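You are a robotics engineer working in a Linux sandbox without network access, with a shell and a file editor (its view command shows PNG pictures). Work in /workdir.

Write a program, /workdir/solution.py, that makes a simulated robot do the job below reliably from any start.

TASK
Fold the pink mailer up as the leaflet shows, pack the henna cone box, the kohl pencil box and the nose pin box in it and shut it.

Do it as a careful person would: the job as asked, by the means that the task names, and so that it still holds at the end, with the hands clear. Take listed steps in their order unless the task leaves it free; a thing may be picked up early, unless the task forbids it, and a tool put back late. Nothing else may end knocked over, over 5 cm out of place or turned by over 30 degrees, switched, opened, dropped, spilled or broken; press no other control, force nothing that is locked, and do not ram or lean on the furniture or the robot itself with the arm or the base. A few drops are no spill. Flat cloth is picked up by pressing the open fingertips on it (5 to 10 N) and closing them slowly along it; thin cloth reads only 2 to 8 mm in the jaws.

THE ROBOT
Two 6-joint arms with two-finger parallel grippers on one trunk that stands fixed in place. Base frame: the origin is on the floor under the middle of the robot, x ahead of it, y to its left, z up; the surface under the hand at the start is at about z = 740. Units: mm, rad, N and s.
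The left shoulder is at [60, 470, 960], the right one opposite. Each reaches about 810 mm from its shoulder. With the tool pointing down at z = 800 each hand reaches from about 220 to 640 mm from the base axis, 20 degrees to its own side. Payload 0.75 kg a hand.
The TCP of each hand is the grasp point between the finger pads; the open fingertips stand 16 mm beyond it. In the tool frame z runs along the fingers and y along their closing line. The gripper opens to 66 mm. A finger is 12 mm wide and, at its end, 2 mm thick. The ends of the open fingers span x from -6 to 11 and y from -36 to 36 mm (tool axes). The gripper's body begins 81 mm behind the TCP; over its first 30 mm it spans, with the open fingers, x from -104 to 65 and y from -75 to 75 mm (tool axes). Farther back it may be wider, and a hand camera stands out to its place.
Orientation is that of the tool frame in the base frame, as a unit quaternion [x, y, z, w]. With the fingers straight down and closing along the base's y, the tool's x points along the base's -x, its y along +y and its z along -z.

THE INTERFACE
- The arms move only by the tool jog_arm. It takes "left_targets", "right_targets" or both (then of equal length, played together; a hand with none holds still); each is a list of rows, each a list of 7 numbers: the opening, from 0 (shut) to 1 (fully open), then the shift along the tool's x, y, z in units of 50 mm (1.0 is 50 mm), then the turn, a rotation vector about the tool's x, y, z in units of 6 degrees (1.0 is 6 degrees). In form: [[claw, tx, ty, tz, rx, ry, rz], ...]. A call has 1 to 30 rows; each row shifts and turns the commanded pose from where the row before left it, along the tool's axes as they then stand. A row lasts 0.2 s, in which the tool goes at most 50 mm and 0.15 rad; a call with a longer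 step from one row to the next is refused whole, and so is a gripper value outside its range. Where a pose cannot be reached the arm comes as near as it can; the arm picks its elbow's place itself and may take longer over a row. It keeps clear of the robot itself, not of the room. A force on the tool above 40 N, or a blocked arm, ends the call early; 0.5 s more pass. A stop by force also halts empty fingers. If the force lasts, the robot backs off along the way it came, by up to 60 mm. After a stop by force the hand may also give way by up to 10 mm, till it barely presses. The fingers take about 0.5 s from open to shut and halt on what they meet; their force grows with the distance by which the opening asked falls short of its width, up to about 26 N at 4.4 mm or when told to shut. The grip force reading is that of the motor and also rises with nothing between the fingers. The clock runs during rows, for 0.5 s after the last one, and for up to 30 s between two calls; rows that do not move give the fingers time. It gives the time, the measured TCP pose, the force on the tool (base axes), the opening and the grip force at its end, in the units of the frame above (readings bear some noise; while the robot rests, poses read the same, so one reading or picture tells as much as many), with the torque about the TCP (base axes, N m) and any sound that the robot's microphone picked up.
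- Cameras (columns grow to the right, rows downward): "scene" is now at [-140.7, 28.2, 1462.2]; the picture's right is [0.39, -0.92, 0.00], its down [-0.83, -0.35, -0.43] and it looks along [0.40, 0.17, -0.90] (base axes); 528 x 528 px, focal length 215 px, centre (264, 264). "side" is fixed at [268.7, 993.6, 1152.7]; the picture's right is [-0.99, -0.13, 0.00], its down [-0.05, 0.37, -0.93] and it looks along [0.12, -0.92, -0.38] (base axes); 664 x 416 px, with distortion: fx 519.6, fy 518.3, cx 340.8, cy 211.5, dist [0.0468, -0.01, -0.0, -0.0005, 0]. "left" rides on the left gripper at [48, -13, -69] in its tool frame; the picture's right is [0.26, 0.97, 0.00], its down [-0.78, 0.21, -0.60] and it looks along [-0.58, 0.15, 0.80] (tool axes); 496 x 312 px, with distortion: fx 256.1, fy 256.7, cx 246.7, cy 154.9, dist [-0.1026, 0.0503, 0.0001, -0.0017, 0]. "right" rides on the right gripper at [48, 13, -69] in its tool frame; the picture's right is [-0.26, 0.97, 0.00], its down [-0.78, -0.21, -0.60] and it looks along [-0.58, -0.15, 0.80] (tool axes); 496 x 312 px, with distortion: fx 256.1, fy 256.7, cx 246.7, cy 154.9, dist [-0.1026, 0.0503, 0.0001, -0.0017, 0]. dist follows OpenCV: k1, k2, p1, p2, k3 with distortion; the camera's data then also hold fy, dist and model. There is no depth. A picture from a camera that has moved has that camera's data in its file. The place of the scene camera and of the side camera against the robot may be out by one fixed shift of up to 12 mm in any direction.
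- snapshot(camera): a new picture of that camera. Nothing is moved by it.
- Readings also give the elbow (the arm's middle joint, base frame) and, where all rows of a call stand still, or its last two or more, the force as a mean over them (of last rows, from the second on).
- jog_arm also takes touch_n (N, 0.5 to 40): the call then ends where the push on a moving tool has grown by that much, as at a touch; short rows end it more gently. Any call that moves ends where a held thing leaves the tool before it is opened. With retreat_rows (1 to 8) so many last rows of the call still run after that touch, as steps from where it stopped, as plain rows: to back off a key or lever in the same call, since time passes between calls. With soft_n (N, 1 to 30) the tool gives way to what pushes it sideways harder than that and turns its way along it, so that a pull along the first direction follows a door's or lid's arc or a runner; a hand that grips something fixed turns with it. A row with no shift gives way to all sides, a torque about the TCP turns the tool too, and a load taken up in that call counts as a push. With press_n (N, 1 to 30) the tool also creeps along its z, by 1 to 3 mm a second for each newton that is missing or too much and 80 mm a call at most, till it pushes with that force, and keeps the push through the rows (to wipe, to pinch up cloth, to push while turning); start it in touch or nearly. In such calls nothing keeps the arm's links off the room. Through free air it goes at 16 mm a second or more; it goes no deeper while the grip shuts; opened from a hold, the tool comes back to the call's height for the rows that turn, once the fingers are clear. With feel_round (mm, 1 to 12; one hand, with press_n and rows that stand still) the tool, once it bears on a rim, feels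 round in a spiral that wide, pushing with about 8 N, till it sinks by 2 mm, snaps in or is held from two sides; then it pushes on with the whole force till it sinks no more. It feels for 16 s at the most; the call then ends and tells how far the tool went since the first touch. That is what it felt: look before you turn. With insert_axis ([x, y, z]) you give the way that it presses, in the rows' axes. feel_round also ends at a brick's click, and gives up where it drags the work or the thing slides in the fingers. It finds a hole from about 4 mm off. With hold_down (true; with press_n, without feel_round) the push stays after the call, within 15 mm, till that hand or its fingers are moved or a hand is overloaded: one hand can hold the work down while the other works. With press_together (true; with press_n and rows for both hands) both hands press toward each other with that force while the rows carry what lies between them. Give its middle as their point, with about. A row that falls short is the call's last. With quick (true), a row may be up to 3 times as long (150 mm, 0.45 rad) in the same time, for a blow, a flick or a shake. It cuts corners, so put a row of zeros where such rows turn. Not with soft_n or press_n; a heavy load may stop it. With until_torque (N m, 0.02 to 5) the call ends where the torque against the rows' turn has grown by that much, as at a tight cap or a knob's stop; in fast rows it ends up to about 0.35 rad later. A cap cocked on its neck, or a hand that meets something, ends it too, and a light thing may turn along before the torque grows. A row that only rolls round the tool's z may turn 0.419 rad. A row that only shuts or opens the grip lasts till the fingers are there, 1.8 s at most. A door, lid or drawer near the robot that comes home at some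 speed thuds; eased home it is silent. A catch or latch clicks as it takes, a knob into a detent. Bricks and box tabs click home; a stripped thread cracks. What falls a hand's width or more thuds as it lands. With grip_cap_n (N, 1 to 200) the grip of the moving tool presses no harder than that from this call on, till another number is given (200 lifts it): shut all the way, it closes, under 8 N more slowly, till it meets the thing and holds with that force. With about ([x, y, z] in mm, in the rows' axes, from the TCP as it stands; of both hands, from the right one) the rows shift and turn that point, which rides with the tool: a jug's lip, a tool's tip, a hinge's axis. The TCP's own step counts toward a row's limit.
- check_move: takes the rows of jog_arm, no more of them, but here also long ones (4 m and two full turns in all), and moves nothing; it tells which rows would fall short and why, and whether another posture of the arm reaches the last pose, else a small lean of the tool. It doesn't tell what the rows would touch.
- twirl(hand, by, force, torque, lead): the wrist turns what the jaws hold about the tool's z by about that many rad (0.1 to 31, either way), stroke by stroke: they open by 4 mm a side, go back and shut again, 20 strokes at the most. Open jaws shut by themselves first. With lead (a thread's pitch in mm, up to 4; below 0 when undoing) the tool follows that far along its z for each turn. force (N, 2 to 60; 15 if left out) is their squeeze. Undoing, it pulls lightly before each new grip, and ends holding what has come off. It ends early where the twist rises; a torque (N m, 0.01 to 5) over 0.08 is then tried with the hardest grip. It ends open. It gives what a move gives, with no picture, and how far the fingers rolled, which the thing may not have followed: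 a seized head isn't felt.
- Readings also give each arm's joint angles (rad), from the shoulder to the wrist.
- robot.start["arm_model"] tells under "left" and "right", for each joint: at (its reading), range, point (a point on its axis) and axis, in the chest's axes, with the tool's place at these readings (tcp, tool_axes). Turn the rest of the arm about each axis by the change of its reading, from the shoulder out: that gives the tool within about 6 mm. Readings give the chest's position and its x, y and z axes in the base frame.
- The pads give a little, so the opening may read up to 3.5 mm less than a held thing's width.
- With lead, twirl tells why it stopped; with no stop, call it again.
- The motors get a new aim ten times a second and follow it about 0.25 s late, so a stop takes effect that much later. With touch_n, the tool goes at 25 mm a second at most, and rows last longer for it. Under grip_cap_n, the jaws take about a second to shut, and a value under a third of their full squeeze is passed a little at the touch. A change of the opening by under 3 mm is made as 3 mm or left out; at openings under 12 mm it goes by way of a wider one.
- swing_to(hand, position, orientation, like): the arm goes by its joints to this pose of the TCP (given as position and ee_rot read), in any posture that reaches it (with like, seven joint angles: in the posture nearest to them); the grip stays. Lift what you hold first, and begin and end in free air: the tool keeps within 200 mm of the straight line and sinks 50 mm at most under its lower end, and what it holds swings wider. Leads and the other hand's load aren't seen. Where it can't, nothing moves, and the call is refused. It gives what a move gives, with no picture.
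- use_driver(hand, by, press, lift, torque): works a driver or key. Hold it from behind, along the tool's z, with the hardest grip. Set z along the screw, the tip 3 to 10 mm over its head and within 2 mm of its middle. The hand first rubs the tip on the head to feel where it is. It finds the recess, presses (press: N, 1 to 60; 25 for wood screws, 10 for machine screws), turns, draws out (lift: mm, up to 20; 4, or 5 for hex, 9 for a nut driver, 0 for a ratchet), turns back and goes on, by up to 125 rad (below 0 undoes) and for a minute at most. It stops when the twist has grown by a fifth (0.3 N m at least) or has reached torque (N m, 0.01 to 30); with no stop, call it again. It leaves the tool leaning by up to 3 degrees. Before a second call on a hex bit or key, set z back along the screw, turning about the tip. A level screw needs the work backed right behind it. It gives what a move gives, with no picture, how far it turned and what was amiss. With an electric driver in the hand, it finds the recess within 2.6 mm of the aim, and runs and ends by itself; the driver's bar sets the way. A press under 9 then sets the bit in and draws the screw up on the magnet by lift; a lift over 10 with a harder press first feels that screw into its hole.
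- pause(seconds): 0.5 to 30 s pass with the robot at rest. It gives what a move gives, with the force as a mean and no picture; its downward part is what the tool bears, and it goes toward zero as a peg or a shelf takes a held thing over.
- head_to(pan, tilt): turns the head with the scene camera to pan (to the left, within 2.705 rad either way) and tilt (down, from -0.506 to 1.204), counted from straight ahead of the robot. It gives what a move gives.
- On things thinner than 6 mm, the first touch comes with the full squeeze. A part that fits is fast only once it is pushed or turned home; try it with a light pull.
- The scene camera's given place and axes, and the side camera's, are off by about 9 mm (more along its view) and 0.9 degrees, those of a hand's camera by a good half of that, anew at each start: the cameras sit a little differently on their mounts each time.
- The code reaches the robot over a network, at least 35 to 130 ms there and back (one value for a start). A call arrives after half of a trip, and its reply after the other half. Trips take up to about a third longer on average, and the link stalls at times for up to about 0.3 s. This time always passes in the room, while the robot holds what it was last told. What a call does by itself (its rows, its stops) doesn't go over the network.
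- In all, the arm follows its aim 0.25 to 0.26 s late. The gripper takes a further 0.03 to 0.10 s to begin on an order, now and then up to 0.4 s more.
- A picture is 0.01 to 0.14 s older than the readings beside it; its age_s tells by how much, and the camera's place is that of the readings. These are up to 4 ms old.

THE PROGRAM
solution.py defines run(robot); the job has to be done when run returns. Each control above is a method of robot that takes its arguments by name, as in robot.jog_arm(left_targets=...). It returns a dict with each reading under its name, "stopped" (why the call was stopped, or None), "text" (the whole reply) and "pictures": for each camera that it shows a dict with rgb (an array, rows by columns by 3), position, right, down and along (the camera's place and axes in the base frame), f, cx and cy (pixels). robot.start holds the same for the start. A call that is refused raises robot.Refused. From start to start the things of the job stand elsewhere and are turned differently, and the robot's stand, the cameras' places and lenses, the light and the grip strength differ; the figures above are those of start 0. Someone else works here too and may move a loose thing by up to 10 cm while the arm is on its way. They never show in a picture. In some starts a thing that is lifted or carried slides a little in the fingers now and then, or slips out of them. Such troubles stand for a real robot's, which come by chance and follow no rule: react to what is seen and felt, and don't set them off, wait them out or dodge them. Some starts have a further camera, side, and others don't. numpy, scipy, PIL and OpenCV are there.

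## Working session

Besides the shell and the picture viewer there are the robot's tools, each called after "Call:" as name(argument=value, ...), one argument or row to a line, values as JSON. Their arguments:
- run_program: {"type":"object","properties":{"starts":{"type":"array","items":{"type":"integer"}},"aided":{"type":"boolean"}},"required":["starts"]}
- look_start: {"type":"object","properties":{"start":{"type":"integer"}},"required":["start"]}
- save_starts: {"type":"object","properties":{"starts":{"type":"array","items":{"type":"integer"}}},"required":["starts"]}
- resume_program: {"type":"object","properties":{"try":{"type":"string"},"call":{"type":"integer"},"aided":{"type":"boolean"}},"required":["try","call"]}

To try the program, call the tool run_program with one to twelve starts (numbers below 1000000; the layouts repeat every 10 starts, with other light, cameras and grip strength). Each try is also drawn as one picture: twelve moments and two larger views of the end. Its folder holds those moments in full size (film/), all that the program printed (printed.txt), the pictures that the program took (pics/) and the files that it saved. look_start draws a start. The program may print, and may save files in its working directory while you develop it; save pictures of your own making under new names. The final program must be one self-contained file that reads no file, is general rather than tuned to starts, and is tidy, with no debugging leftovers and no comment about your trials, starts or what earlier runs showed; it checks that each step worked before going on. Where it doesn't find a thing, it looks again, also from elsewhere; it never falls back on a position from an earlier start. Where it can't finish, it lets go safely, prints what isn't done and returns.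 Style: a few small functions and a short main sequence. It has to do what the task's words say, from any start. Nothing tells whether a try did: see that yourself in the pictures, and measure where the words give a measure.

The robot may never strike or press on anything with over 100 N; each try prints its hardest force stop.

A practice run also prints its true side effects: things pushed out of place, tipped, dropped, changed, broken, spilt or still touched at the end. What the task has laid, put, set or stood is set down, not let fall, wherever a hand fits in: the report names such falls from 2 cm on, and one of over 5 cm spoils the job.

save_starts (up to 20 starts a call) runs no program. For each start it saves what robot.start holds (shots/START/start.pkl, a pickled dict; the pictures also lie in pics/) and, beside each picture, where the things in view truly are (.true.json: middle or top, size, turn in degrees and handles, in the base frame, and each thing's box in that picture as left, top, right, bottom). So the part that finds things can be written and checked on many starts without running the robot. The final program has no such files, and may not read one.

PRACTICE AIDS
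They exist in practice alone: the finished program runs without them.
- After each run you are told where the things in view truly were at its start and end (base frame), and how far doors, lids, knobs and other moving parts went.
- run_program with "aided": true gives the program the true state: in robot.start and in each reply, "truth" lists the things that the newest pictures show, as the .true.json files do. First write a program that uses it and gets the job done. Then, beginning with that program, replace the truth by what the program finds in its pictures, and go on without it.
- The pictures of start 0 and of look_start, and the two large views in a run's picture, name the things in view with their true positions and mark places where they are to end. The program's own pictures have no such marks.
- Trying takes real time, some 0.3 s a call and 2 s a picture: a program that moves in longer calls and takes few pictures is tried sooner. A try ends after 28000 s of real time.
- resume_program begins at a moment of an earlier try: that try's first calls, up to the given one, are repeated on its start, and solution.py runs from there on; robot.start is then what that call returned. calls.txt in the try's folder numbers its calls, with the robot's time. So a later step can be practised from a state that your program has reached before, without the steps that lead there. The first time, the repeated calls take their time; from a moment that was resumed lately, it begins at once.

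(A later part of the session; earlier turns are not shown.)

```bash
cd /workdir && cat core.py
```

```text
import itertools
import re

import cv2
import numpy as np
from scipy.ndimage import map_coordinates
from scipy.optimize import least_squares
from scipy.spatial.transform import Rotation

TABLE = 740.0
CARD = 3.0
JAW = 66.0
TIP = np.array([3.7, 0.0, 16.0])        # middle of the fingertips in the tool frame
SIDE = {'left': 1, 'right': -1}


class Failed(Exception):
    """A step could not be done."""


class Slipped(Failed):
    """What was held left the fingers, in this row of the move."""


# ---------------------------------------------------------------- geometry

def unit(a):
    return np.asarray(a, float) / np.linalg.norm(a)


def spin(vector):
    return cv2.Rodrigues(np.asarray(vector, float))[0]


def turn(axis, degrees):
    return spin(unit(axis) * np.radians(degrees))


def rotvec(R):
    return Rotation.from_matrix(R).as_rotvec()


def frame(R=np.eye(3), p=(0, 0, 0)):
    T = np.eye(4)
    T[:3, :3], T[:3, 3] = R, p
    return T


def flat(x, y, yaw, z=TABLE):
    return frame(turn((0, 0, 1), yaw), (x, y, z))


def carry(T, points):
    return np.asarray(points, float) @ T[:3, :3].T + T[:3, 3]


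def nudge(T, x):
    """T shifted by x[:3] and turned by x[3:] (mm at an arm of 200 mm)."""
    return frame(spin(x[3:6] / 200) @ T[:3, :3], T[:3, 3] + x[:3])


def squared(columns):
    U, _, V = np.linalg.svd(np.array(columns, float).T)
    return U @ V


def between(A, B, t):
    R = spin(rotvec(B[:3, :3] @ A[:3, :3].T) * t) @ A[:3, :3]
    return frame(R, A[:3, 3] * (1 - t) + B[:3, 3] * t)


def apart(A, B):
    return np.linalg.norm(A[:3, 3] - B[:3, 3]), np.linalg.norm(rotvec(A[:3, :3] @ B[:3, :3].T))


# ---------------------------------------------------------------- arms

class Arm:
    """One arm: its kinematics, its measured faults and the state of its command."""
    JOINTS = [0, 1, 3, 4, 5, 6]
    LAG = np.array([[-2.5, -5.5, -13, -3, -5.5, -2], [2.5, 0, 2.5, 3, 4.5, 2]]) / 1000
    GIVE = np.array([60, 30, 25, 45, 35, 60]) / 1000
    STIFFNESS = np.array([110, 300, 330, 80, 160, 15]) * 1000.0

    def __init__(self, name, start):
        model, chest = start['arm_model'][name], np.array([0, 0, 960.0])
        self.name, self.side = name, SIDE[name]
        self.zero = np.array(model['at'])[self.JOINTS]
        self.range = np.array(model['range'])[self.JOINTS]
        self.pivots = np.array(model['point'])[self.JOINTS] + chest
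        self.axes = np.array([unit(a) for a in np.array(model['axis'])[self.JOINTS]])
        self.rest = frame(squared(model['tool_axes']), model['tcp'] + chest)
        self.offset = np.zeros(6)           # true joint angles less their readings
        self.mount = None                   # the camera in the tool frame
        self.command = self.zero.copy()     # joint angles last commanded
        self.goal = self.zero.copy()        # joint readings last aimed at
        self.sense = np.zeros(6)            # way in which each joint last moved
        self.load = np.zeros(6)             # what is commanded on top, to push
        self.lag = self.LAG.copy()          # how far each joint trails, going back and going on
        self.run = np.zeros(6)              # how far each joint has gone since it last turned back
        self.opening = JAW
        self.read(start)

    def read(self, reply):
        self.q = np.array(reply[self.name + '_joint angles'])[self.JOINTS]
        self.gap = reply[self.name + '_finger_gap']
        self.force = np.array(reply[self.name + '_wrist_force'])

    def forward(self, q):
        """Tool frame and Jacobian at these joint angles."""
        R, t, axes, pivots = np.eye(3), np.zeros(3), [], []
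        for axis, pivot, angle in zip(self.axes, self.pivots, q - self.zero):
            axes.append(R @ axis)
            pivots.append(R @ pivot + t)
            R = R @ spin(axis * angle)
            t = pivots[-1] - R @ pivot
        T = frame(R, t) @ self.rest
        return T, np.vstack([np.cross(axes, T[:3, 3] - pivots).T, 200 * np.transpose(axes)])

    def tool(self, q):
        return self.forward(q + self.offset)[0]

    def tip(self, q=None):
        """True frame of the fingertips."""
        return self.tool(self.q if q is None else q) @ frame(p=TIP)

    def solve(self, tip, q, anew=0):
        """Joint readings near q that bring the fingertips to this frame, or None.

        With anew (1 or -1), the wrist is bent that way, whatever posture q leads to."""
        want, q = tip @ frame(p=-TIP), q + self.offset
        for _ in range(80):
            T, J = self.forward(q)
            miss = np.r_[want[:3, 3] - T[:3, 3], 200 * rotvec(want[:3, :3] @ T[:3, :3].T)]
            if np.linalg.norm(miss) < 0.02:
                break
            step = np.linalg.solve(J.T @ J + 9 * np.eye(6), J.T @ miss)
            q = q + step * min(1, 0.3 / np.abs(step).max())
        else:
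            return None
        if anew:
            if q[4] * anew < 0:
                q = q * [1, 1, 1, 1, -1, 1] + [0, 0, 0, np.pi, 0, np.pi]
            q = (q + np.pi) % (2 * np.pi) - np.pi
        q = q - self.offset
        low = self.range[:, 0] + [0.05, 0.05, 0.25, 0.05, 0.05, 0.05]
        return q if np.all((q > low) & (q < self.range[:, 1] - 0.05)) else None

    def swing(self, tip):
        """Joint readings, one set a row, that lead to this frame by an even turn of all joints."""
        end = self.solve(tip, self.goal, anew=True)
        if end is None:
            raise Failed(f'the {self.name} hand cannot reach {tip[:3, 3].round()}')
        count = int(np.max(np.abs(end - self.goal) / [0.06, 0.06, 0.07, 0.1, 0.1, 0.12])) + 1
        return [self.goal + (end - self.goal) * k / count for k in range(1, count + 1)]

    def follow(self, tip):
        q = self.solve(tip, self.goal)
        if q is None:
            raise Failed(f'the {self.name} hand cannot reach {tip[:3, 3].round()}')
        return q

    def pressing(self, tip, force, point=None):
        """The frame to aim at so that the fingers, held up at this frame, push with that force."""
        q = self.follow(tip)
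        tool, J = self.forward(q + self.offset)
        lever = (tip[:3, 3] if point is None else point) - tool[:3, 3]
        return self.tip(q + J.T @ np.r_[force, np.cross(lever, force) / 200] / self.STIFFNESS)

    def aim(self, q):
        """Command the joints to q, with their friction and sag allowed for; gives the tool's step."""
        step = np.where(np.abs(q - self.goal) > 3e-4, q - self.goal, 0)
        self.run = np.where(step * self.sense < 0, 0, self.run) + np.abs(step)
        self.sense = np.where(step, np.sign(step), self.sense)
        self.goal = self.goal + step
        wrist = carry(self.forward(self.goal)[0], (0, 0, -200)) - self.pivots[1]
        back, on = self.lag - np.outer([1, 0], [0, 8.8e-5 * np.hypot(*wrist[:2]), 0, 0, 0, 0])
        before = self.forward(self.command)[0]
        self.command = self.goal + (on + back) / 2 + self.sense * (on - back) / 2 + self.load
        return before, self.forward(self.command)[0]

    def rows(self, before, after, count):
        rows = []
        for k in range(count):
            step = np.linalg.inv(between(before, after, k / count)) @ between(before, after, (k + 1) / count)
            rows.append([self.opening / JAW, *step[:3, 3] / 50, *rotvec(step[:3, :3]) / np.radians(6)])
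        return np.array(rows).tolist()

    def learn(self):
        """After a move through free air, take what the joints lack of their goal as lag."""
        for lag, sense in zip(self.lag, (-1, 1)):
            lag += 0.25 * np.clip(self.goal - self.q, -0.006, 0.006) * (self.sense == sense) * (self.run > 0.02)
        self.run[:] = 0

    def trim(self):
        """Set the command to make up for what the joints lack of their goal."""
        miss = self.goal - self.q
        self.load = self.load + np.where(miss * self.sense > 0, miss, 0)
        self.sense = np.where(np.abs(miss) > 0.002, np.sign(miss), self.sense)

    def lose_command(self):
        """After a stop, the command lies where the arm has got to."""
        self.command, self.goal, self.sense = self.q.copy(), self.q.copy(), np.zeros(6)


class Rig:
    """The robot with its two arms."""
    carrying = False

    def __init__(self, robot):
        self.robot = robot
        self.left, self.right = self.arms = [Arm(name, robot.start) for name in SIDE]
        self.heard = ''

    def jog(self, rows, **options):
        self.reply = self.robot.jog_arm(**{arm.name + '_targets': r for arm, r in rows.items()}, **options)
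        for arm in self.arms:
            arm.read(self.reply)
        self.heard += ' '.join(line for line in self.reply['text'].splitlines() if 'click' in line)
        return self.reply['stopped']

    def play(self, rows, **options):
        count = max(len(r) for r in rows.values())
        for arm in rows:
            rows[arm] = rows[arm] + [[arm.opening / JAW] + [0] * 6] * (count - len(rows[arm]))
        for k in range(0, count, 30):
            stopped = self.jog({arm: r[k:k + 30] for arm, r in rows.items()}, **options)
            short = [arm for arm in rows if f'{arm.name} hand out of reach' in self.reply['text']]
            for arm in rows if short else ():
                arm.lose_command()
            if stopped:
                self.recover({arm: arm.goal for arm in self.arms if arm not in rows})
            if 'held thing left' in (stopped or ''):
                raise Slipped(k + int(re.search(r'row (\d+)', stopped + ' row 30')[1]))
            if stopped or short:
                raise Failed(f"a move was cut short: {stopped or 'out of reach'}")

    def recover(self, goals):
        """A stop leaves both commands where the arms are; a hand that was at rest takes up its own again."""
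        for attempt in range(4):
            rows = {}
            for arm in self.arms:
                arm.lose_command()
            if not goals or attempt == 3:
                return
            self.step(rows, goals, pace=8)
            if not self.jog(rows):
                return

    def step(self, rows, goals, pace=48):
        """Add the rows that take the arms to these joint angles together, by pace mm a row at most."""
        steps = {arm: arm.aim(q) for arm, q in goals.items()}
        count = int(max(max(length / pace, angle / 0.14) for length, angle in (apart(*s) for s in steps.values()))) + 1
        for arm, step in steps.items():
            rows.setdefault(arm, []).extend(arm.rows(*step, count))

    def move(self, ways, pace=30, free=True, exact=False, loaded=False):
        """Take the arms through their lists of fingertip frames together, by pace mm a row.

        A frame may come paired with the opening that the fingers take on the way to it."""
        rows, ends, here = {}, [], {arm: arm.tip(arm.goal) for arm in ways}
        for arm in () if loaded else ways:
            arm.load = np.zeros(6)
        for k in range(max(len(way) for way in ways.values())):
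            there = {arm: way[min(k, len(way) - 1)] for arm, way in ways.items()}
            for arm in ways:
                if isinstance(there[arm], tuple):
                    there[arm], arm.opening = there[arm]
            spans = [apart(here[arm], there[arm]) for arm in ways]
            count = int(max(max(length / pace, angle / min(0.1, pace / 100)) for length, angle in spans)) + 1
            for t in np.arange(1, count + 1) / count:
                self.step(rows, {arm: arm.follow(between(here[arm], there[arm], t)) for arm in ways}, min(48, 1.5 * pace))
            here = there
            ends.append(len(rows[arm]))
        try:
            self.play(rows)
        except Slipped as slip:
            print('slip', slip)
            if self.carrying:
                raise
            done = min(int(np.searchsorted(ends, slip.args[0])), len(ends) - 1)
            return self.move({arm: way[min(done, len(way) - 1):] for arm, way in ways.items()}, pace, False, exact, loaded)
        for arm in ways if free else ():
            arm.learn()
        for _ in range(2 if exact else 0):
            off, rows = [arm for arm in ways if apart(arm.tip(), here[arm])[0] > 1.2], {}
            for arm in off:
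                arm.trim()
                self.step(rows, {arm: arm.goal})
            if off:
                self.play(rows)

    def push(self, arm, way, pace=8, stride=2, settle=0):
        """Move against springy card, making up on the way for what the joints give under its load."""
        for part in [way[k:k + stride] for k in range(0, len(way), stride)] + [way[-1:]] * settle:
            self.move({arm: part}, pace, free=False, loaded=True)
            arm.load = np.clip(arm.load + arm.goal - arm.q, -arm.GIVE, arm.GIVE)

    def bear(self, arm, force):
        """Push with the fingertips where they are."""
        tool, J = arm.forward(arm.goal + arm.offset)
        lever, rows = arm.tip(arm.goal)[:3, 3] - tool[:3, 3], {}
        arm.load = J.T @ np.r_[force, np.cross(lever, force) / 200] / arm.STIFFNESS
        arm.sense = np.where(np.abs(arm.load) > 0.002, np.sign(arm.load), arm.sense)
        self.step(rows, {arm: arm.goal}, pace=4)
        self.play(rows)

    def jump(self, arm, tip, wrist=1):
        """Swing the arm to this frame; its command is then known exactly."""
        q = arm.solve(tip, arm.goal, anew=wrist)
        tool = arm.forward(q)[0]
        arm.read(self.robot.swing_to(hand=arm.name, position=tool[:3, 3].tolist(), like=np.insert(q, 2, 0).tolist(),
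                                     orientation=Rotation.from_matrix(tool[:3, :3]).as_quat().tolist()))
        arm.lose_command()
        arm.command, arm.load = q, np.zeros(6)

    def swing(self, tips):
        """Take each arm to its frame through free air, by its joints."""
        rows = {}
        for arm, tip in tips.items():
            for q in arm.swing(tip):
                self.step(rows, {arm: q})
        self.play(rows)
        for arm in tips:
            arm.learn()

    def grip(self, openings, rows=4, **options):
        for arm, opening in openings.items():
            arm.opening = opening
        self.play({arm: [[arm.opening / JAW] + [0] * 6] * rows for arm in openings}, **options)

    def look(self, camera):
        return Picture(self.robot.snapshot(camera=camera)['pictures'][camera])


def hand(p, point=(0, 0, -1), camera=(-1, 0, 0)):
    """Fingertip frame at p, pointing that way, with the camera towards that side."""
    z = unit(point)
    y = unit(np.cross(z, camera))
    return frame(np.array([np.cross(y, z), y, z]).T, p)


# ---------------------------------------------------------------- pictures

class Picture:
    def __init__(self, data):
        self.data = data
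        self.rgb = data['rgb'].astype(np.float32)
        self.place = frame(squared([data['right'], data['down'], data['along']]), data['position'])
        self.light = self.rgb.mean(2)
        self.pink = self.rgb @ np.float32([1, -1.6, 0.6]) / (self.rgb.sum(2) + 30)

    def pixels(self, camera, points):
        """Where points show in the picture, for a camera in that frame; NaN out of view."""
        seen = (np.asarray(points, float) - camera[:3, 3]) @ camera[:3, :3]
        xy = seen[..., :2] / np.maximum(seen[..., 2:], 1e-3)
        xy[np.linalg.norm(xy, axis=-1) > 2.2] = np.nan
        x, y, d = xy[..., 0], xy[..., 1], self.data
        k1, k2, p1, p2, k3 = d.get('dist', np.zeros(5))
        r2 = x * x + y * y
        s = 1 + r2 * (k1 + r2 * (k2 + r2 * k3))
        return np.stack([d['f'] * (x * s + 2 * p1 * x * y + p2 * (r2 + 2 * x * x)) + d['cx'],
                         d.get('fy', d['f']) * (y * s + p1 * (r2 + 2 * y * y) + 2 * p2 * x * y) + d['cy']], -1)

    def normals(self, camera, points, along, outward):
        """Pixels of edge points, and the picture's directions across the edges, outwards."""
        at = self.pixels(camera, points)
        tangent = self.pixels(camera, points + 0.5 * along) - at
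        normal = tangent[:, ::-1] * [1, -1] / (np.linalg.norm(tangent, axis=1, keepdims=True) + 1e-9)
        return at, normal * np.sign(((self.pixels(camera, points + outward) - at) * normal).sum(1))[:, None]


def sample(image, pixels):
    at = np.nan_to_num(pixels, nan=-9) - 0.5
    return map_coordinates(image, [at[..., 1], at[..., 0]], order=1, cval=np.nan)


def steps_across(image, at, normal, reach, width, valid=None):
    """Place and size of the largest fall of the image along each normal."""
    t = np.arange(-reach - width, reach + width + 0.01, 0.5)
    line, k = at[:, None] + t[:, None] * normal[:, None], int(4 * width)
    values = sample(image, line)
    if valid is not None:
        values[~(sample(valid, line) > 0.5)] = np.nan
    fall = np.nan_to_num(values[:, :-k] - values[:, k:])
    best, size = fall.argmax(1), fall.max(1)
    weight = np.clip(fall - 0.6 * size[:, None], 0, None) * (np.abs(np.arange(fall.shape[1]) - best[:, None]) <= k)
    shift = (weight * t[k // 2:-k // 2]).sum(1) / (weight.sum(1) + 1e-9)
    return at + shift[:, None] * normal, np.where((best > 0) & (best < fall.shape[1] - 1), size, 0)


def finger_edges(gap):
    """Points, directions and outward sides of the fingers' outline, in the tool frame."""
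    edges = []
    for s in (1, -1):
        for d in np.linspace(3, 38, 12):
            far, near = np.array([-0.358, s * 0.098, -1]), np.array([0.208, s * 0.416, -1])
            edges.append([(-0.88, s * gap / 2, 16) + d * far, far, (-3, 0, 0)])
            edges.append([(8.71, s * (gap / 2 + 2.71), 16) + d * near, near, (0, 3 * s, 0)])
        edges += [[(x, s * gap / 2, 16), (1, 0, 0), (0, 0, 3)] for x in np.linspace(1, 6.7, 6)]
    return np.array(edges, float).transpose(1, 0, 2)


def find_mount(pictures, nominal, gap):
    """The camera's frame on the hand, from the outline of the open fingers."""
    picture, edges = pictures[0], finger_edges(gap)
    dark = -np.max([p.light for p in pictures], axis=0)
    soft = cv2.GaussianBlur(np.clip(dark, -110, -60), (0, 0), 2)
    shifts = np.array(list(itertools.product(np.arange(-15, 15.1, 1.5), repeat=3)))
    at, normal = picture.pixels(nominal, edges[0] - shifts[:, None]), picture.normals(nominal, *edges)[1]
    score = np.nansum(sample(soft, at - 4 * normal) - sample(soft, at + 4 * normal), axis=1)
    x = np.r_[shifts[score.argmax()], 0, 0, 0]
    for reach in (8, 4, 2, 2):
        at, normal = picture.normals(nudge(nominal, x), *edges)
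        found, size = steps_across(dark, at, normal, reach, 1.5)
        x = least_squares(lambda x: np.r_[
            ((picture.pixels(nudge(nominal, x), edges[0]) - found) * normal).sum(1)[size > 30] / 0.3,
            x[:3] / 5, x[3:] / 1.2], x, loss='soft_l1').x
    return nudge(nominal, x)


# ---------------------------------------------------------------- the flat blank

HALF_OUTLINE = np.array([
    (285, 0), (285, 67.6), (278.9, 75.3), (269.7, 81.9), (229, 82.3), (229, 87.5), (222, 88), (203.7, 140.6),
    (170.6, 140.8), (164.6, 138.6), (143.3, 123.3), (128.2, 106.9), (123.1, 91.7), (117.7, 94.8), (116, 122.5),
    (101.9, 147.7), (60, 147.7), (58.1, 146), (58.1, 161), (54.1, 163), (51, 230), (40, 230), (38, 232.5),
    (21, 232.5), (19, 230), (-19, 230), (-21, 232.5), (-38, 232.5), (-40, 230), (-51, 230), (-54.1, 163),
    (-58.1, 161), (-58.1, 146), (-60, 147.7), (-101.9, 147.7), (-116, 122.5), (-117.7, 94.8), (-119.6, 94),
    (-119.6, 10), (-110, 5)])
OUTLINE = np.r_[HALF_OUTLINE, HALF_OUTLINE[:0:-1] * [1, -1]]


def outline_edges(polygon, spacing=5):
    edges = []
    for a, b in zip(polygon, np.roll(polygon, -1, 0)):
        count, d = int(np.linalg.norm(b - a) / spacing), unit(b - a)
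        if count > 1 and min(abs(a[1]), abs(b[1])) < 232:
            edges += [[(*(a + (b - a) * k / count), CARD), (*d, 0), (d[1], -d[0], 0)] for k in range(1, count)]
    return np.array(edges).transpose(1, 0, 2)


def plan_view(picture, camera, image, z, step=4):
    """The image as seen from above on the level z, and the place of each of its cells."""
    x, y = np.meshgrid(np.arange(100, 800, step), np.arange(-620, 680, step), indexing='ij')
    places = np.stack([x, y, np.full(x.shape, z)], -1).astype(float)
    return sample(image, picture.pixels(camera, places)), places


def spot_blank(picture):
    """Rough frame of the flat blank in a picture of the scene camera."""
    red, green, blue = picture.rgb.transpose(2, 0, 1)
    bare = np.nanmedian(plan_view(picture, picture.place, np.where(picture.light > 120, picture.pink, np.nan), TABLE)[0])
    pink = (picture.pink > bare + 0.03) & (blue > 0.5 * red) & (green > 0.45 * red) & (picture.light > 80)
    evidence = np.where(pink, 1, np.where(picture.light > 110, -1, 0)).astype(np.float32)
    view, places = plan_view(picture, picture.place, evidence, TABLE + CARD)
    view, best = np.nan_to_num(view), (0, None)
    for yaw in range(-180, 180, 3):
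        shape = np.zeros((161, 161), np.float32)
        corners = OUTLINE @ turn((0, 0, 1), yaw)[:2, :2].T / 4 + 80
        cv2.fillPoly(shape, [np.round(corners[:, ::-1]).astype(np.int32)], 1)
        score = cv2.filter2D(view, -1, shape, borderType=cv2.BORDER_CONSTANT) / shape.sum()
        if score.max() > best[0]:
            best = score.max(), flat(*places.reshape(-1, 3)[score.argmax(), :2], yaw)
    return best[1] if best[0] > 0.45 else None


def blank_edges(picture, camera, reach):
    """Points of the blank's outline, their pixels and normals, for a camera in the blank's frame."""
    points, along, outward = outline_edges(OUTLINE)
    points[((camera[:3, 3] - points) * outward).sum(1) > 0, 2] = CARD / 2
    at, normal = picture.normals(camera, points, along, outward)
    lit = cv2.blur(picture.rgb.max(2), (5, 5)) > 0.4 * np.percentile(picture.rgb.max(2), 80)
    found, size = steps_across(picture.pink, at, normal, reach, 2, lit.astype(np.float32))
    good = size > 0.04
    return points[good], found[good], normal[good]


def misses(picture, camera, points, found, normal):
    return np.nan_to_num(((picture.pixels(camera, points) - found) * normal).sum(1))


def fit_view(picture, camera):
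    """Edges of the blank in a hand's picture, starting from a rough camera frame."""
    best = None
    for first in (36, 24, 14):
        fitted = camera
        for reach in (first, 14, 8, 5, 3):
            edges = blank_edges(picture, fitted, reach)
            x = least_squares(lambda x: np.r_[misses(picture, nudge(fitted, x), *edges), 0.05 * x],
                              np.zeros(6), loss='cauchy', f_scale=reach / 5, max_nfev=15).x
            fitted = nudge(fitted, x)
        close = np.abs(misses(picture, fitted, *edges)) < 0.7
        if best is None or close.sum() > len(best[0]):
            best = [e[close] for e in edges]
    return best


def calibrate(views, blank):
    """Fit the blank's frame and the joint offsets of both arms to (arm, joints, picture) views."""
    edges = [fit_view(picture, np.linalg.inv(blank) @ arm.tool(q) @ arm.mount) for arm, q, picture in views]
    arms = list(dict.fromkeys(view[0] for view in views))

    def placed(x):
        return nudge(blank, np.r_[x[:2], 0, 0, 0, x[2]])

    def residuals(x):
        own, out = dict(zip(arms, x[3:].reshape(-1, 12))), [x[:3] / 20]
        for (arm, q, picture), seen in zip(views, edges):
            tool = arm.forward(q + own[arm][:6] / 200)[0]
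            camera = np.linalg.inv(placed(x)) @ tool @ nudge(arm.mount, own[arm][6:])
            out.append(misses(picture, camera, *seen) / 3)
        return np.concatenate(out + [own[arm] / [3, 3, 3, 8, 8, 8, 0.4, 0.4, 0.4, 1, 1, 1] for arm in arms])

    fit = least_squares(residuals, np.zeros(3 + 12 * len(arms)), loss='soft_l1', f_scale=0.5, max_nfev=30)
    for arm, own in zip(arms, fit.x[3:].reshape(-1, 12)):
        arm.offset, arm.mount = own[:6] / 200, nudge(arm.mount, own[6:])
    return placed(fit.x)


def park(rig, arm):
    return hand((330, arm.side * 330, 980), camera=(-1, 0, 0))


def reachable(arm, tip):
    """The frame, drawn in towards the shoulder as far as is needed."""
    inward = unit([60 - tip[0, 3], 470 * arm.side - tip[1, 3], 0])
    for shift in range(0, 300, 15):
        moved = frame(tip[:3, :3], tip[:3, 3] + shift * inward)
        if arm.solve(moved, arm.goal, anew=True) is not None:
            return moved
    raise Failed('no view of the mailer is within reach')


def survey(rig):
    """Find the flat blank, and calibrate both arms and their cameras on it."""
    for arm in rig.arms:
        rig.jump(arm, park(rig, arm))
    rig.robot.head_to(pan=0.0, tilt=1.0)
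    blank = spot_blank(rig.look('scene'))
    if blank is None:
        raise Failed('the mailer is not to be seen')
    views = []
    for arm in rig.arms:
        s, own = arm.side, []
        for p, point, camera in (((70, 90 * s, 210), (-0.3, -0.2 * s, -1), (-1, 0, 0)),
                                 ((-20, 170 * s, 130), (0, -1.0 * s, -1), (-1, 0, 0)),
                                 ((30, 130 * s, 110), (0.4, -0.8 * s, -1), (0, 0, 1)),
                                 ((20, 120 * s, 110), (0, 0, -1), (-0.3, s, 0)),
                                 ((0, 100 * s, 140), (0.4, 0, -1), (-1, 0, 0))):
            tip = hand(carry(blank, p), point, camera)
            rig.swing({arm: reachable(arm, tip)})
            picture = rig.look(arm.name)
            own.append((arm, arm.q, picture))
        mounts = [np.linalg.inv(arm.tool(q)) @ picture.place for _, q, picture in own]
        nominal = frame(squared(np.mean(mounts, 0)[:3, :3].T), np.mean(mounts, 0)[:3, 3])
        arm.mount = find_mount([view[2] for view in own], nominal, JAW)
        views += own
        rig.swing({arm: park(rig, arm)})
    return calibrate(views, blank)


# ---------------------------------------------------------------- the mailer as it folds

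def mailer_panels():
    """Name: (parent, point on the hinge, axis, outline on the flat blank)."""
    def strip(u0, u1, v):
        return [(u0, -v), (u1, -v), (u1, v), (u0, v)]
    panels = {'base': (None, (0, 0), (1, 0), strip(-56.5, 56.5, 98.3)),
              'front': ('base', (-56.5, 0), (0, 1), strip(-119.6, -56.5, 94.9)),
              'back': ('base', (56.5, 0), (0, -1), strip(56.5, 119.6, 94.9)),
              'lid': ('back', (119.6, 0), (0, -1), strip(119.6, 229.2, 87.5)),
              'flap': ('lid', (229.2, 0), (0, -1), [(229.2, -82.3), (269.7, -81.9), (285, -67.6), (285, 67.6),
                                                    (269.7, 81.9), (229.2, 82.3)])}
    ear = np.array([(60, 94.9), (117.7, 94.9), (116, 122.5), (101.9, 147.7), (60, 147.7)])
    for name, parent, v, outline in (
            ('outer', 'base', 98.3, [(-58.1, 98.3), (58.1, 98.3), (58.1, 161.4), (-58.1, 161.4)]),
            ('top', 'outer', 161.4, [(-55, 161.4), (55, 161.4), (54, 168), (-54, 168)]),
            ('inner', 'top', 168, [(-54, 168), (54, 168), (51, 230.2), (-51, 230.2)]),
            ('front ear', 'front', 94.9, (ear * [-1, 1])[::-1]), ('back ear', 'back', 94.9, ear),
            ('wing', 'lid', 86.9, [(123.1, 86.9), (222, 86.9), (203.7, 140.6), (170.6, 140.8), (143.3, 123.3),
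                                   (128.2, 106.9)])):
        for s in (1, -1):
            panels[name, s] = (parent if parent in panels else (parent, s), (0, s * v), (s, 0),
                               (np.array(outline) * [1, s])[::s])
    return panels


PANELS = mailer_panels()


def folded(name, angles):
    """The frame that takes a panel from the flat blank to its place at these hinge angles."""
    parent, pivot, axis, _ = PANELS[name]
    if parent is None:
        return np.eye(4)
    R, pivot = turn((*axis, 0), angles.get(name, 0)), np.array([*pivot, CARD / 2])
    return folded(parent, angles) @ frame(R, pivot - R @ pivot)
```

```bash
cd /workdir && cat job.py; cat dev.py; cat solution.py; cat mk.py
```

```text
from core import *

HOME = flat(370, 15, 0)
SIZES = {'henna cone box': (125, 40, 18), 'kohl pencil box': (130, 28, 16), 'nose pin box': (55, 45, 18)}


def above(T, height):
    return frame(p=(0, 0, height)) @ T


def lean(degrees, towards):
    """The way the fingers point when the hand leans by so much towards that compass direction."""
    return -turn((0, 0, 1), towards) @ turn((0, 1, 0), degrees)[:, 2]


def grasps(size):
    """Fingertip frames and widths for taking a box, in its own frame, the most upright first."""
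    ways = [(0, size[1]), (180, size[1])] + [(90, size[0]), (270, size[0])] * (size[0] < JAW - 8)
    for along, across in sorted(itertools.product(range(-48, 49, 12), (0, -7, 7)), key=lambda t: abs(t[0]) + 4 * abs(t[1])):
        for yaw, width in ways:
            R = turn((0, 0, 1), yaw) @ turn((1, 0, 0), across) @ turn((0, 1, 0), along) @ hand((0, 0, 0))[:3, :3]
            yield frame(R, (0, 0, 4 + 5 * np.sin(np.radians(abs(along))) + width / 2 * np.sin(np.radians(abs(across)))) + 5 * R[:, 2] * [1, 1, 0]), width


def within_reach(arm, tip, rise=60):
    q = arm.solve(above(tip, rise), arm.zero, anew=True)
    return q is not None and abs(q[5]) < 2.6 and q[4] > 0.25 and arm.solve(tip, q) is not None


def shift(rig, arm, size, box, places):
    for grasp, width in grasps(size):
        good = [p for p in places if within_reach(arm, p @ grasp)] if within_reach(arm, box @ grasp) else []
        if good:
            break
    else:
        raise Failed('a box is out of reach')
    take, put = box @ grasp, good[0] @ grasp
    rig.grip({arm: min(JAW, width + 20)}, rows=1, grip_cap_n=200)
    rig.swing({arm: above(take, 85)})
    rig.move({arm: [above(take, 25), take]}, pace=12)
    rig.grip({arm: 0}, rows=3, grip_cap_n=7)
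    print('grip', arm.gap, width, grasp[:3, 2])
    rig.move({arm: [above(take, 85)]}, pace=15)
    rig.swing({arm: above(put, 85)})
    rig.move({arm: [above(put, 10), put]}, pace=8)
    rig.grip({arm: min(JAW, width + 16)}, rows=3, grip_cap_n=200)
    rig.move({arm: [above(put, 85)]})


def drag(rig, arm, blank, goal):
    s = arm.side
    press = lambda w: hand((0, 30 * s, w), lean(30, 90 * s), (0, -s, 0))
    rig.grip({arm: JAW}, rows=1)
    rig.swing({arm: blank @ press(70)})
    rig.move({arm: [blank @ press(12)]}, exact=True)
    way = [between(blank, goal, t) @ press(6) for t in np.linspace(0, 1, 12)]
    rig.move({arm: [way[0], arm.pressing(way[0], (0, 0, -12))]}, pace=3, free=False)
    print('press', arm.force)
    rig.move({arm: [arm.pressing(tip, (0, 0, -12)) for tip in way]}, pace=8, free=False)
    print('dragged', arm.force, carry(np.linalg.inv(goal), arm.tip()[:3, 3]))
    rig.move({arm: [goal @ press(20)]}, pace=5, free=False)
    rig.move({arm: [goal @ press(70)]})


# ---------------------------------------------------------------- folding

def by_finger(tip, side, gap=JAW):
    """The hand's frame that puts the finger on that side where the tip frame has the middle."""
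    return tip @ frame(p=(0, -np.sign(tip[:3, 1] @ side) * gap / 2, 0))


def crease(u, v, towards):
    """A frame on a crease, with its y pointing out along the panel in that compass direction."""
    return flat(u, v, towards - 90, 0)


def polar(r, degrees, behind=0):
    """A place in a crease's frame, r along the raised panel and so far behind its middle."""
    return carry(frame(turn((1, 0, 0), degrees), (0, 0, CARD / 2)), (0, r, -behind))


def upright(p, camera, tilt=5.5, gap=JAW, back=0):
    """The hand astride a crease, with its outer fingertip at p; it leans outwards by tilt, and to its camera's side by back."""
    tip = hand(p, lean(tilt, 90), (camera, 0, 0)) @ frame(turn((0, -1, 0), back))
    return by_finger(tip, (0, 1, 0), gap)


def posed(p, tilt, towards, roll=0):
    """The hand leaning by tilt towards a compass direction; unrolled, its camera is on its lower side."""
    R = turn((0, 0, 1), towards) @ turn((0, 1, 0), tilt) @ np.diag([1, -1, -1]) @ turn((0, 0, 1), roll)
    return frame(R, p)


def path(keys, steps):
    """Rows of numbers, with so many more filled in between each and the next."""
    keys = np.array(keys, float)
    return [a + (b - a) * k / steps for a, b in zip(keys, keys[1:]) for k in range(steps)] + [keys[-1]]


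def pin(rig, arm, tip, force=24, retreat=90, gap=JAW):
    rig.grip({arm: gap}, rows=1)
    rig.swing({arm: above(tip, retreat)})
    rig.move({arm: [above(tip, 10)]}, exact=True)
    rig.move({arm: [above(tip, 4), arm.pressing(above(tip, 4), (0, 0, -force))]}, pace=3, free=False)
    arm.pinned = tip
    print('pin', arm.force, arm.tip()[:3, 3] - tip[:3, 3])


def unpin(rig, arm, height=110):
    rig.move({arm: [above(arm.pinned, 14)]}, pace=5, free=False)
    rig.move({arm: [above(arm.pinned, height)]})


def lift_edge(rig, arm, M, r, camera, squeeze, last):
    """Press one finger's pad against the edge of a lying panel and raise it; tells if it is still there."""
    def at(v, w):
        return M @ upright((0, v, w), camera)
    rig.grip({arm: JAW}, rows=2, grip_cap_n=200)
    rig.swing({arm: at(r + 3, 75)})
    rig.move({arm: [at(r + 3, 9)]})
    for w in (1, 0, -1, -2):
        rig.move({arm: [at(r + 3, w)]}, pace=2, free=False)
        if arm.force[2] > 4.5:
            break
    rig.grip({arm: 0}, rows=3, grip_cap_n=squeeze)
    rig.move({arm: [at(r + 3, 2)]}, pace=1.5, free=False)
    gaps = [arm.gap]
    for a in range(9, last + 1, 9):
        rig.move({arm: [at(*polar(r, a + k)[1:] + (16 - 2 * squeeze, 0.5)) for k in (-6, -3, 0)]}, pace=1.5 + a / 30, free=False)
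        gaps.append(arm.gap)
        if arm.gap < 6:
            break
    rig.grip({arm: 0}, rows=3)
    print('lift', w, gaps, arm.gap, arm.force)
    return arm.gap > 0.5


def stand_up(rig, arm, place, r, camera, squeezes=(5, 5, 6, 7)):
    """Stand up the flat panel at this crease of the blank, and leave it between the fingers.

    A first, short lift leaves the panel's edge clear of the table, which gives the finger a sure hold."""
    lift_edge(rig, arm, rig.locate() @ place, r, camera, squeezes[0], 27)
    for squeeze in squeezes[1:]:
        M = rig.locate() @ place
        if lift_edge(rig, arm, M, r, camera, squeeze, 54):
            return rig.move({arm: [(M @ upright((0, 2, 0.7 * r), camera, gap=28), 28)]}, pace=6, free=False)
    raise Failed('a panel could not be lifted')


def fold_arc(M, r, camera, last, tilt, gap=28):
    def at(a, r):
        return M @ upright(polar(r, a, 2), camera, np.interp(a, (90, 145), (5.5, tilt)), gap)
    there = [at(a, r) for a in (*range(90, last - 5, 15), last)]
    return there, there[-2::-1] + [at(70, r), at(60, r + 35)]


def fold_over(rig, arm, M, r, camera, last, tilt=5.5):
    """Push the panel that stands between the fingers over, and hold it till the crease has set."""
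    there, back = fold_arc(M, r, camera, last, tilt)
    rig.push(arm, there, settle=1)
    rig.robot.pause(seconds=4)
    rig.peek('over')
    rig.move({arm: back + [above(back[-1], 30)]}, pace=12, free=False)


def base_pin(s, v=30):
    return posed((50, s * v, 3), 40, 80 * s, 180)


def fold_front(rig):
    L, R = rig.arms
    pin(rig, R, rig.locate() @ base_pin(-1), 26)
    place = crease(-56.5, 20, 180)
    stand_up(rig, L, place, 63.1, -1, (7, 6, 8, 7))
    fold_over(rig, L, rig.locate() @ place, 43, -1, 146)
    unpin(rig, R, 20)


def behind_ear(s, a, r=42, w=14):
    """The shut hand just behind a front ear that is bent in by the angle a."""
    p = carry(folded(('front ear', s), {'front': 84, ('front ear', s): a}), (-56.5 - w, s * (94.9 + r), -0.5))
    return posed(p, 45, np.interp(a, (-10, 70), (100, 70)) * s, -90 * s)


def fold_front_ear(rig, arm):
    B, s = rig.locate(), arm.side
    rig.grip({arm: 0}, rows=1)
    start = B @ frame(p=(-8, 0, 0)) @ behind_ear(s, -35)
    rig.swing({arm: above(start, 100)})
    rig.move({arm: [start, B @ behind_ear(s, -35)]})
    rig.move({arm: [B @ behind_ear(s, a) for a in range(-15, 80, 15)]}, pace=10, free=False)
    for aa in ((90, 105), (120, 130), (136, 140)):
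        rig.push(arm, [B @ behind_ear(s, a) for a in aa])
        rig.peek('ear', names='front Lfe Rfe')
    rig.robot.pause(seconds=4)
    rig.peek('over')
    rig.move({arm: [B @ behind_ear(s, a) for a in (120, 100, 80, 60)] + [above(B @ behind_ear(s, 50), 90)]}, pace=12, free=False)


def fold_back_ear(rig, arm):
    place = crease(84, 94.9 * arm.side, 90 * arm.side)
    stand_up(rig, arm, place, 52.8, -arm.side)
    fold_over(rig, arm, rig.locate() @ place, 40, -arm.side, 154, 20)


def ears(rig, arm, other):
    pin(rig, other, rig.locate() @ posed((50, 45 * other.side, 3), 25, 60 * other.side, 180), retreat=110)
    fold_front_ear(rig, arm)
    rig.peek('front ear')
    fold_back_ear(rig, arm)
    rig.swing({arm: park(rig, arm)})
    unpin(rig, other)


def nudge_front(rig, arm):
    B = rig.locate()

    def at(a):
        return B @ posed(carry(folded('front', {'front': a}), (-56.5 - 48, 60, -1)), 25, 180, 0)
    rig.grip({arm: 0}, rows=1)
    rig.swing({arm: above(at(60), 80)})
    rig.move({arm: [at(60)]})
    rig.push(arm, [at(a) for a in (75, 85, 93)], pace=5, settle=1)
    rig.robot.pause(seconds=4)
    rig.move({arm: [at(65), above(at(60), 80)]}, pace=8, free=False)


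def on_inner(s, outer, inner, x):
    """The distance from the middle and the height of a place on the inner wall, x from its hinge."""
    angles = {('outer', s): outer, ('top', s): inner / 2, ('inner', s): inner / 2}
    return carry(folded(('inner', s), angles), (0, s * (168 + x), -1))[1:] * (s, 1)


def astride(s, v, w, tilt=0, gap=0, u=0, back=0):
    """The hand across a side wall, its inner fingertip v from the middle at the height w.

    It leans outwards by tilt and towards the robot by back; a gap below 0 places the outer fingertip."""
    tip = hand((u, s * v, w), lean(tilt, 90 * s)) @ frame(turn((0, -1, 0), back))
    return tip @ frame(p=(0, s * gap / 2, 0))


def crease_side(rig, arm):
    s = arm.side
    stand_up(rig, arm, crease(0, 164.5 * s, 90 * s), 65.7, -s, (5, 5, 6, 7))
    B = rig.locate()
    held = [B @ astride(s, 98.3 + 66 * np.cos(a), 30 + 66 * np.sin(a)) for a in np.radians(range(0, 91, 15))]
    rig.move({arm: held[:1]}, pace=5, free=False)
    rig.grip({arm: 0}, rows=3, grip_cap_n=12)
    rig.push(arm, held[1:], pace=6)

    def at(outer, inner, tilt, x=42):
        return B @ astride(s, *on_inner(s, outer, inner, x), tilt, -28)
    rig.move({arm: [(at(90, 5, 3, 28), 28)]}, pace=4, free=False)
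    rig.push(arm, [at(90, *k) for k in ((20, 10, 32), (40, 20, 37), (60, 30), (82, 40), (105, 30), (125, 20))], pace=6)
    rig.robot.pause(seconds=4)
    rig.peek('over')
    rig.move({arm: [at(85, 110, 25), at(70, 95, 30), at(55, 80, 30), at(45, 70, 30)]}, pace=8, free=False)
    rig.move({arm: [above(arm.tip(arm.goal), 50)]})


def on_handle(a):
    """The right hand's hold on the right back ear, with the back wall at the angle a."""
    return posed(carry(folded('back', {'back': a}), (101, -94.9, 34)), np.interp(a, (66, 100), (3, 43)), 180, 180)


def middle_pin():
    return posed((6, 25, 3), 15, 180, 180)


def raise_back(rig):
    L, R = rig.arms
    pin(rig, L, rig.locate() @ middle_pin(), retreat=120)
    B = rig.locate()
    rig.grip({R: 40}, rows=1, grip_cap_n=200)
    rig.swing({R: above(B @ on_handle(0), 70)})
    rig.move({R: [B @ on_handle(0)]}, pace=15)
    rig.grip({R: 0}, rows=3, grip_cap_n=12)
    rig.peek('handle')
    for aa in ((10, 20, 30), (40, 50, 60), (66, 66)):
        rig.push(R, [B @ on_handle(a) for a in aa], pace=6, stride=3)
        rig.peek('raise')
    rig.grip({R: 0}, rows=3, grip_cap_n=200)
    rig.move({R: [R.pressing(B @ on_handle(66), (0, 0, -14))]}, pace=3, free=False)
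    unpin(rig, L, 75)
    rig.move({L: [B @ frame(p=(0, 25, 140)) @ middle_pin()]})
    rig.swing({L: park(rig, L)})
    rig.peek('alone')
    for aa in ((75, 83), (92,), (100,)):
        rig.move({R: [R.pressing(B @ on_handle(a), (0, 0, -14)) for a in aa]}, pace=5, free=False)
        rig.peek('raise')


def let_go(rig, arm, height=70):
    rig.grip({arm: 30}, rows=3, grip_cap_n=200)
    rig.move({arm: [above(arm.tip(), height)]}, pace=10)


def close_keys(s):
    keys = [(147, 84, 212, 10), (111, 93, 176, 10), (70, 88, 132, 18), (58, 77, 104, 25), (57, 68, 100, 18),
            (59, 52, 100, 8), (65, 39, 100, 2), (75, 33, 100, 0), (89, 31, 100, 0)]
    gaps = [(v, w, tilt, min(JAW, (outer - v) / np.cos(np.radians(tilt)))) for v, w, outer, tilt in path(keys, 2)]
    return [(astride(s, v, w, tilt, gap, -11, 30), gap) for v, w, tilt, gap in gaps]


def close_side(rig, arm):
    B = rig.locate()
    keys = [(B @ tip, gap) for tip, gap in close_keys(arm.side)]
    rig.grip({arm: JAW}, rows=1, grip_cap_n=200)
    rig.swing({arm: above(keys[0][0], 45)})
    rig.move({arm: keys[:1]})
    for k in range(1, len(keys), 2):
        rig.push(arm, keys[k:k + 2], pace=5, stride=1)
        if k > 10: rig.peek(f'close{k + 1}', names='Lo Lt Li Ro Rt Ri front back Lfe Lbe Rfe Rbe'.replace('LR'[arm.side > 0], 'x'))
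    rig.grip({arm: 0}, rows=4)


def on_lid(a, r=92, v=-45):
    """The shut right hand against the inside of the lid, which is bent back by the angle a."""
    p = carry(folded('lid', {'back': 90, 'lid': -a}), (119.6 + r, v, CARD + 2))
    return posed(p, np.interp(a, (0, 80), (44, 25)), np.interp(a, (0, 80), (-165, -135)), 0)


def bend_lid_back(rig):
    B, R = rig.locate(), rig.right
    let_go(rig, R)
    rig.grip({R: 0}, rows=1)
    rig.swing({R: B @ frame(p=(-15, 0, 0)) @ on_lid(-12)})
    rig.move({R: [B @ on_lid(a) for a in range(-10, 101, 10)]}, pace=12, free=False)
    rig.robot.pause(seconds=4)
    rig.peek('over')
    rig.move({R: [B @ on_lid(a) for a in range(90, 29, -10)]}, pace=15, free=False)


def across_top(s, v, w):
    """The shut hand lying across the top of a side wall, from inside."""
    return posed((15, s * v, w), 65, -90 * s, -90 * s)


def press_top(rig, arm, other):
    B, s = rig.locate(), other.side
    rig.grip({arm: 0}, rows=1, grip_cap_n=200)
    rig.swing({arm: B @ across_top(s, 20, 150)})
    rig.move({arm: [B @ across_top(s, 60, 84), B @ across_top(s, 101, 80)]}, pace=10, exact=True)
    rig.move({arm: [B @ across_top(s, 101, 68)]}, pace=3, free=False)
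    rig.heard = ''
    rig.grip({other: 0}, rows=2, grip_cap_n=10)
    rig.bear(other, (0, 0, -18))
    for force in (20, 28, 34, 40, 45, 50):
        rig.bear(arm, (0, 0, -force))
        rig.peek(f'press{force}', names='Lo Lt Li Ro Rt Ri front back'.replace('LR'[s > 0], 'x'))
        if rig.heard or arm.force[2] > 35:
            break
    print(rig.heard)
    rig.move({arm: [B @ across_top(s, 101, 80)]}, pace=3, free=False)
    rig.move({arm: [B @ across_top(s, 20, 150)]})


def hold_side(rig, arm):
    """Pinch a finished side wall and press it down on the table."""
    tip = rig.locate() @ astride(arm.side, 95, 36, u=-11, back=30)
    rig.grip({arm: 34}, rows=1, grip_cap_n=200)
    rig.swing({arm: above(tip, 70)})
    rig.move({arm: [above(tip, 40), tip]}, pace=12)
    rig.grip({arm: 0}, rows=3)
    rig.bear(arm, (0, 0, -14))


def wing_keys(s):
    """Frames and openings, on the flat blank, that fold a wing over from the side."""
    keys = [(70, -18, 12, 0), (43, -14, 12, 0), (42, 10, 12, 16), (36, 28, 8, 36), (22, 42, 4, 50), (2, 44, 0, 52),
            (-14, 42, 0, 47), (-34, 36, 0, 38), (-56, 26, 0, 26)]
    M = crease(186, 86.9 * s, 90 * s)
    return [(M @ by_finger(hand((0, y, z), lean(90 - tilt, 90), (-s, 0, 0)), (0, 0, 1), gap), gap)
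            for y, z, tilt, gap in keys]


def fold_wing(rig, arm):
    lid = rig.locate() @ folded('lid', rig.A)
    keys = [(lid @ tip, gap) for tip, gap in wing_keys(arm.side)]
    rig.grip({arm: 0}, rows=1, grip_cap_n=200)
    rig.swing({arm: above(keys[0][0], 90)})
    rig.move({arm: keys[:1]})
    for key in keys[1:]:
        rig.move({arm: [key]}, pace=6, free=False)
        rig.peek('wing', names='lid back Lw Rw')
    rig.robot.pause(seconds=4)
    rig.move({arm: [(lid @ frame(p=(0, 0, 14)) @ wing_keys(arm.side)[-1][0], 60)]}, pace=8, free=False)
    rig.move({arm: [lid @ frame(p=(0, 95 * arm.side, 16)) @ wing_keys(arm.side)[-1][0]]}, pace=10)
    rig.move({arm: [above(arm.tip(arm.goal), 90)]})
from core import *
import pickle
np.set_printoptions(precision=1,suppress=True,linewidth=200)
SHORT={'left':'L','right':'R','front':'F','back':'B','ear':'e','wall':'','outer':'o','inner':'i','top':'t','lid':'lid','wing':'w','tuck':'','flap':'flap'}
N=[0]
def state(rig,tag='',cams=('side',),show=True):
    T={};N[0]+=1
    for c in cams:
        r=rig.robot.snapshot(camera=c)
        for t in r.get('truth',[]): T[t['name']]=t
        cv2.imwrite(f's{N[0]:03d}_{tag}_{c}.jpg',r['pictures'][c]['rgb'][:,:,::-1])
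    A={''.join(SHORT[w] for w in n.split()[2:]):round(t['now']) for n,t in T.items() if 'now' in t and n.startswith('pink')}
    m=T.get('pink mailer',{})
    if show: print(N[0],tag,m.get('centre'),m.get('yaw'),m.get('tilt'),{k:v for k,v in sorted(A.items()) if v},'zero:',','.join(k for k,v in sorted(A.items()) if not v))
    return A,T
def where(rig,B,arm): return carry(np.linalg.inv(B),arm.tip()[:3,3])
def save(rig,**k):
    pickle.dump(({a.name:{n:v for n,v in a.__dict__.items()} for a in rig.arms},k),open('state.pkl','wb'))
def load(robot,path):
    rig=Rig.__new__(Rig);rig.robot=robot;rig.heard='';A,k=pickle.load(open(path,'rb'));rig.arms=[]
    for n in SIDE:
        a=Arm.__new__(Arm);a.load=np.zeros(6);a.lag=Arm.LAG.copy();a.run=np.zeros(6);a.__dict__.update(A[n]);rig.arms.append(a)
    rig.left,rig.right=rig.arms
    return rig,k
def at(B,p,point=(0,0,-1),camera=(-1,0,0),finger=0,gap=JAW):
    T=B@hand(p,point,camera)
    return T@frame(p=(0,-finger*gap/2,0))
def ftip(B,arm,finger=0): return carry(np.linalg.inv(B)@arm.tip(),(0,finger*arm.gap/2,0))
def ang(rig,names,cam='side'):
    r=rig.robot.snapshot(camera=cam)
    A={''.join(SHORT[w] for w in t['name'].split()[2:]):t['now'] for t in r.get('truth',[]) if 'now' in t and t['name'].startswith('pink')}
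    return ' '.join(f'{n}={A.get(n)}' for n in names.split())
def tilt(deg,az):
    """pointing direction: deg from vertical towards azimuth az (deg from +u)"""
    return (np.sin(np.radians(deg))*np.cos(np.radians(az)),np.sin(np.radians(deg))*np.sin(np.radians(az)),-np.cos(np.radians(deg)))

TN={'front wall':'front','back wall':'back','lid':'lid','lid tuck flap':'flap','tuck flap':'flap'}
for w,s_ in (('left',1),('right',-1)):
    TN.update({f'{w} outer wall':('outer',s_),f'{w} wall top':('top',s_),f'{w} inner wall':('inner',s_),f'{w} front ear':('front ear',s_),f'{w} back ear':('back ear',s_),f'{w} lid wing':('wing',s_)})
def short(n): return n if isinstance(n,str) else 'LR'[n[1]<0]+''.join(w[0] for w in n[0].split())
def truth(rig,cams=('side',),tag=None):
    T={}
    for c in cams:
        r=rig.robot.snapshot(camera=c)
        for t in r.get('truth',[]): T[t['name']]=t
        if tag and c==cams[0]: N[0]+=1;cv2.imwrite(f's{N[0]:03d}_{tag}_{c}.jpg',r['pictures'][c]['rgb'][:,:,::-1])
    A={TN[n[12:]]:t['now'] for n,t in T.items() if 'now' in t and n.startswith('pink')}
    P,Q=[],[]
    for n,t in T.items():
        if 'now' in t and n.startswith('pink'):
            k=TN[n[12:]];par,piv,ax,out=PANELS[k]
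            if par=='base': P.append((*piv,1.5));Q.append(t['pivot'])
    m=T.get('pink mailer');B=None
    if m: P.append((0,0,1.5));Q.append(m['centre'])
    for n,t in T.items():
        if 'now' in t and n.startswith('pink'):
            k=TN[n[12:]];par,piv,ax,out=PANELS[k]
            if par!='base' and par in A and (PANELS[par][0]=='base' or PANELS[par][0] in A):
                pv={'wing':(172.5,piv[1]),'front ear':(-88.7,piv[1]),'back ear':(88.7,piv[1])}.get(k[0],piv)
                if k[0] not in ('wing','front ear','back ear'): P.append(carry(folded(par,A),(*pv,1.5)));Q.append(t['pivot'])
    if len(P)>=2 or m:
        P=np.array(P);Q=np.array(Q);f=least_squares(lambda x:np.r_[(carry(flat(*x),P)-Q)[:,:2].ravel(),(x[2]-m['yaw']-90) if m else 0],[*Q.mean(0)[:2],0]);B=flat(*f.x)
    rig.A,rig.T=A,T
    return B,A
def fmt(A,names=None): return ' '.join(f'{short(k)}={v:.0f}' for k,v in A.items() if (abs(v)>=0.6 if names is None else short(k) in names.split()))
def pose(B): return None if B is None else np.array([*B[:2,3],np.degrees(np.arctan2(B[1,0],B[0,0]))])

LOG=[]
_play=Rig.play
def _logged(self,rows,**o):
    _play(self,rows,**o)
    for a in rows: LOG.append((a.name,a.command.copy(),a.q.copy(),a.goal.copy(),a.sense.copy(),a.force.copy(),np.array(self.reply[a.name+'_wrist_torque']),a.forward(a.q)[1]))
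    pickle.dump(LOG,open('log.pkl','wb'))
Rig.play=_logged

def peek(rig,tag,cams=('side','scene'),names=None):
    B,A=truth(rig,cams,tag);print(f'[{N[0]}]',tag,pose(B),fmt(A,names),'F',*[a.force.round().astype(int) for a in rig.arms],'gap',*[round(a.gap) for a in rig.arms]);return B
Rig.peek=peek

def locate(rig):
    B,A=truth(rig,('side','scene'));return rig.D@B
Rig.locate=locate
def mark(rig,tag):
    B=rig.peek('== '+tag);c=rig.robot.pause(seconds=0.5)['clock']
    pickle.dump(({a.name:dict(a.__dict__) for a in rig.arms},dict(B=rig.D@B,D=rig.D,clock=c)),open(f'state_{tag}.pkl','wb'))
Rig.mark=mark
def resume(robot,run,tag=None):
    import glob
    rig,k=load(robot,glob.glob(f'/workdir/runs/{run}*')[0]+(f'/state_{tag}.pkl' if tag else '/state.pkl'));rig.D=k['D'];return rig
def steps(rig,*fs):
    try:
        for f in fs: f(rig);rig.mark(f.__name__)
    except (Failed,rig.robot.Refused) as e:
        import traceback;print('FAILED',str(e)[:200],[f'{t.name}:{t.lineno}' for t in traceback.extract_tb(e.__traceback__)][1:4]);rig.peek('failed')
    finally: save(rig,B=rig.locate(),D=rig.D)
import sys; sys.path.insert(0,'/workdir')
from dev import *
from job import *
def run(robot):
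    rig=resume(robot,'054','bend_lid_back');L,R=rig.arms
    def press_l(rig):
        press_top(rig,R,L);rig.grip({L:0},rows=2,grip_cap_n=200)
        print(ftip(rig.locate(),L))
    def crease_r(rig): crease_side(rig,R)
    def close_r(rig):
        close_side(rig,R)
        if R.gap>18: raise Failed('not closed')
    def press_r(rig):
        let_go(rig,L);press_top(rig,L,R);let_go(rig,R);rig.swing({a:park(rig,a) for a in rig.arms})
    steps(rig,press_l,crease_r,close_r,press_r)
import sys,glob,pickle
d=sorted(glob.glob('runs/*'))[-1] if len(sys.argv)<2 else glob.glob(f'runs/{sys.argv[1]}*')[0]
C=[l.split() for l in open(d+'/calls.txt') if l[:1].isdigit()]
for f in glob.glob(d+'/state_*.pkl'):
    c=pickle.load(open(f,'rb'))[1]['clock'];print(d,f.split('state_')[1][:-4],[l[0] for l in C if l[3]=='pause' and abs(float(l[1])-c)<0.11][-1:])
```

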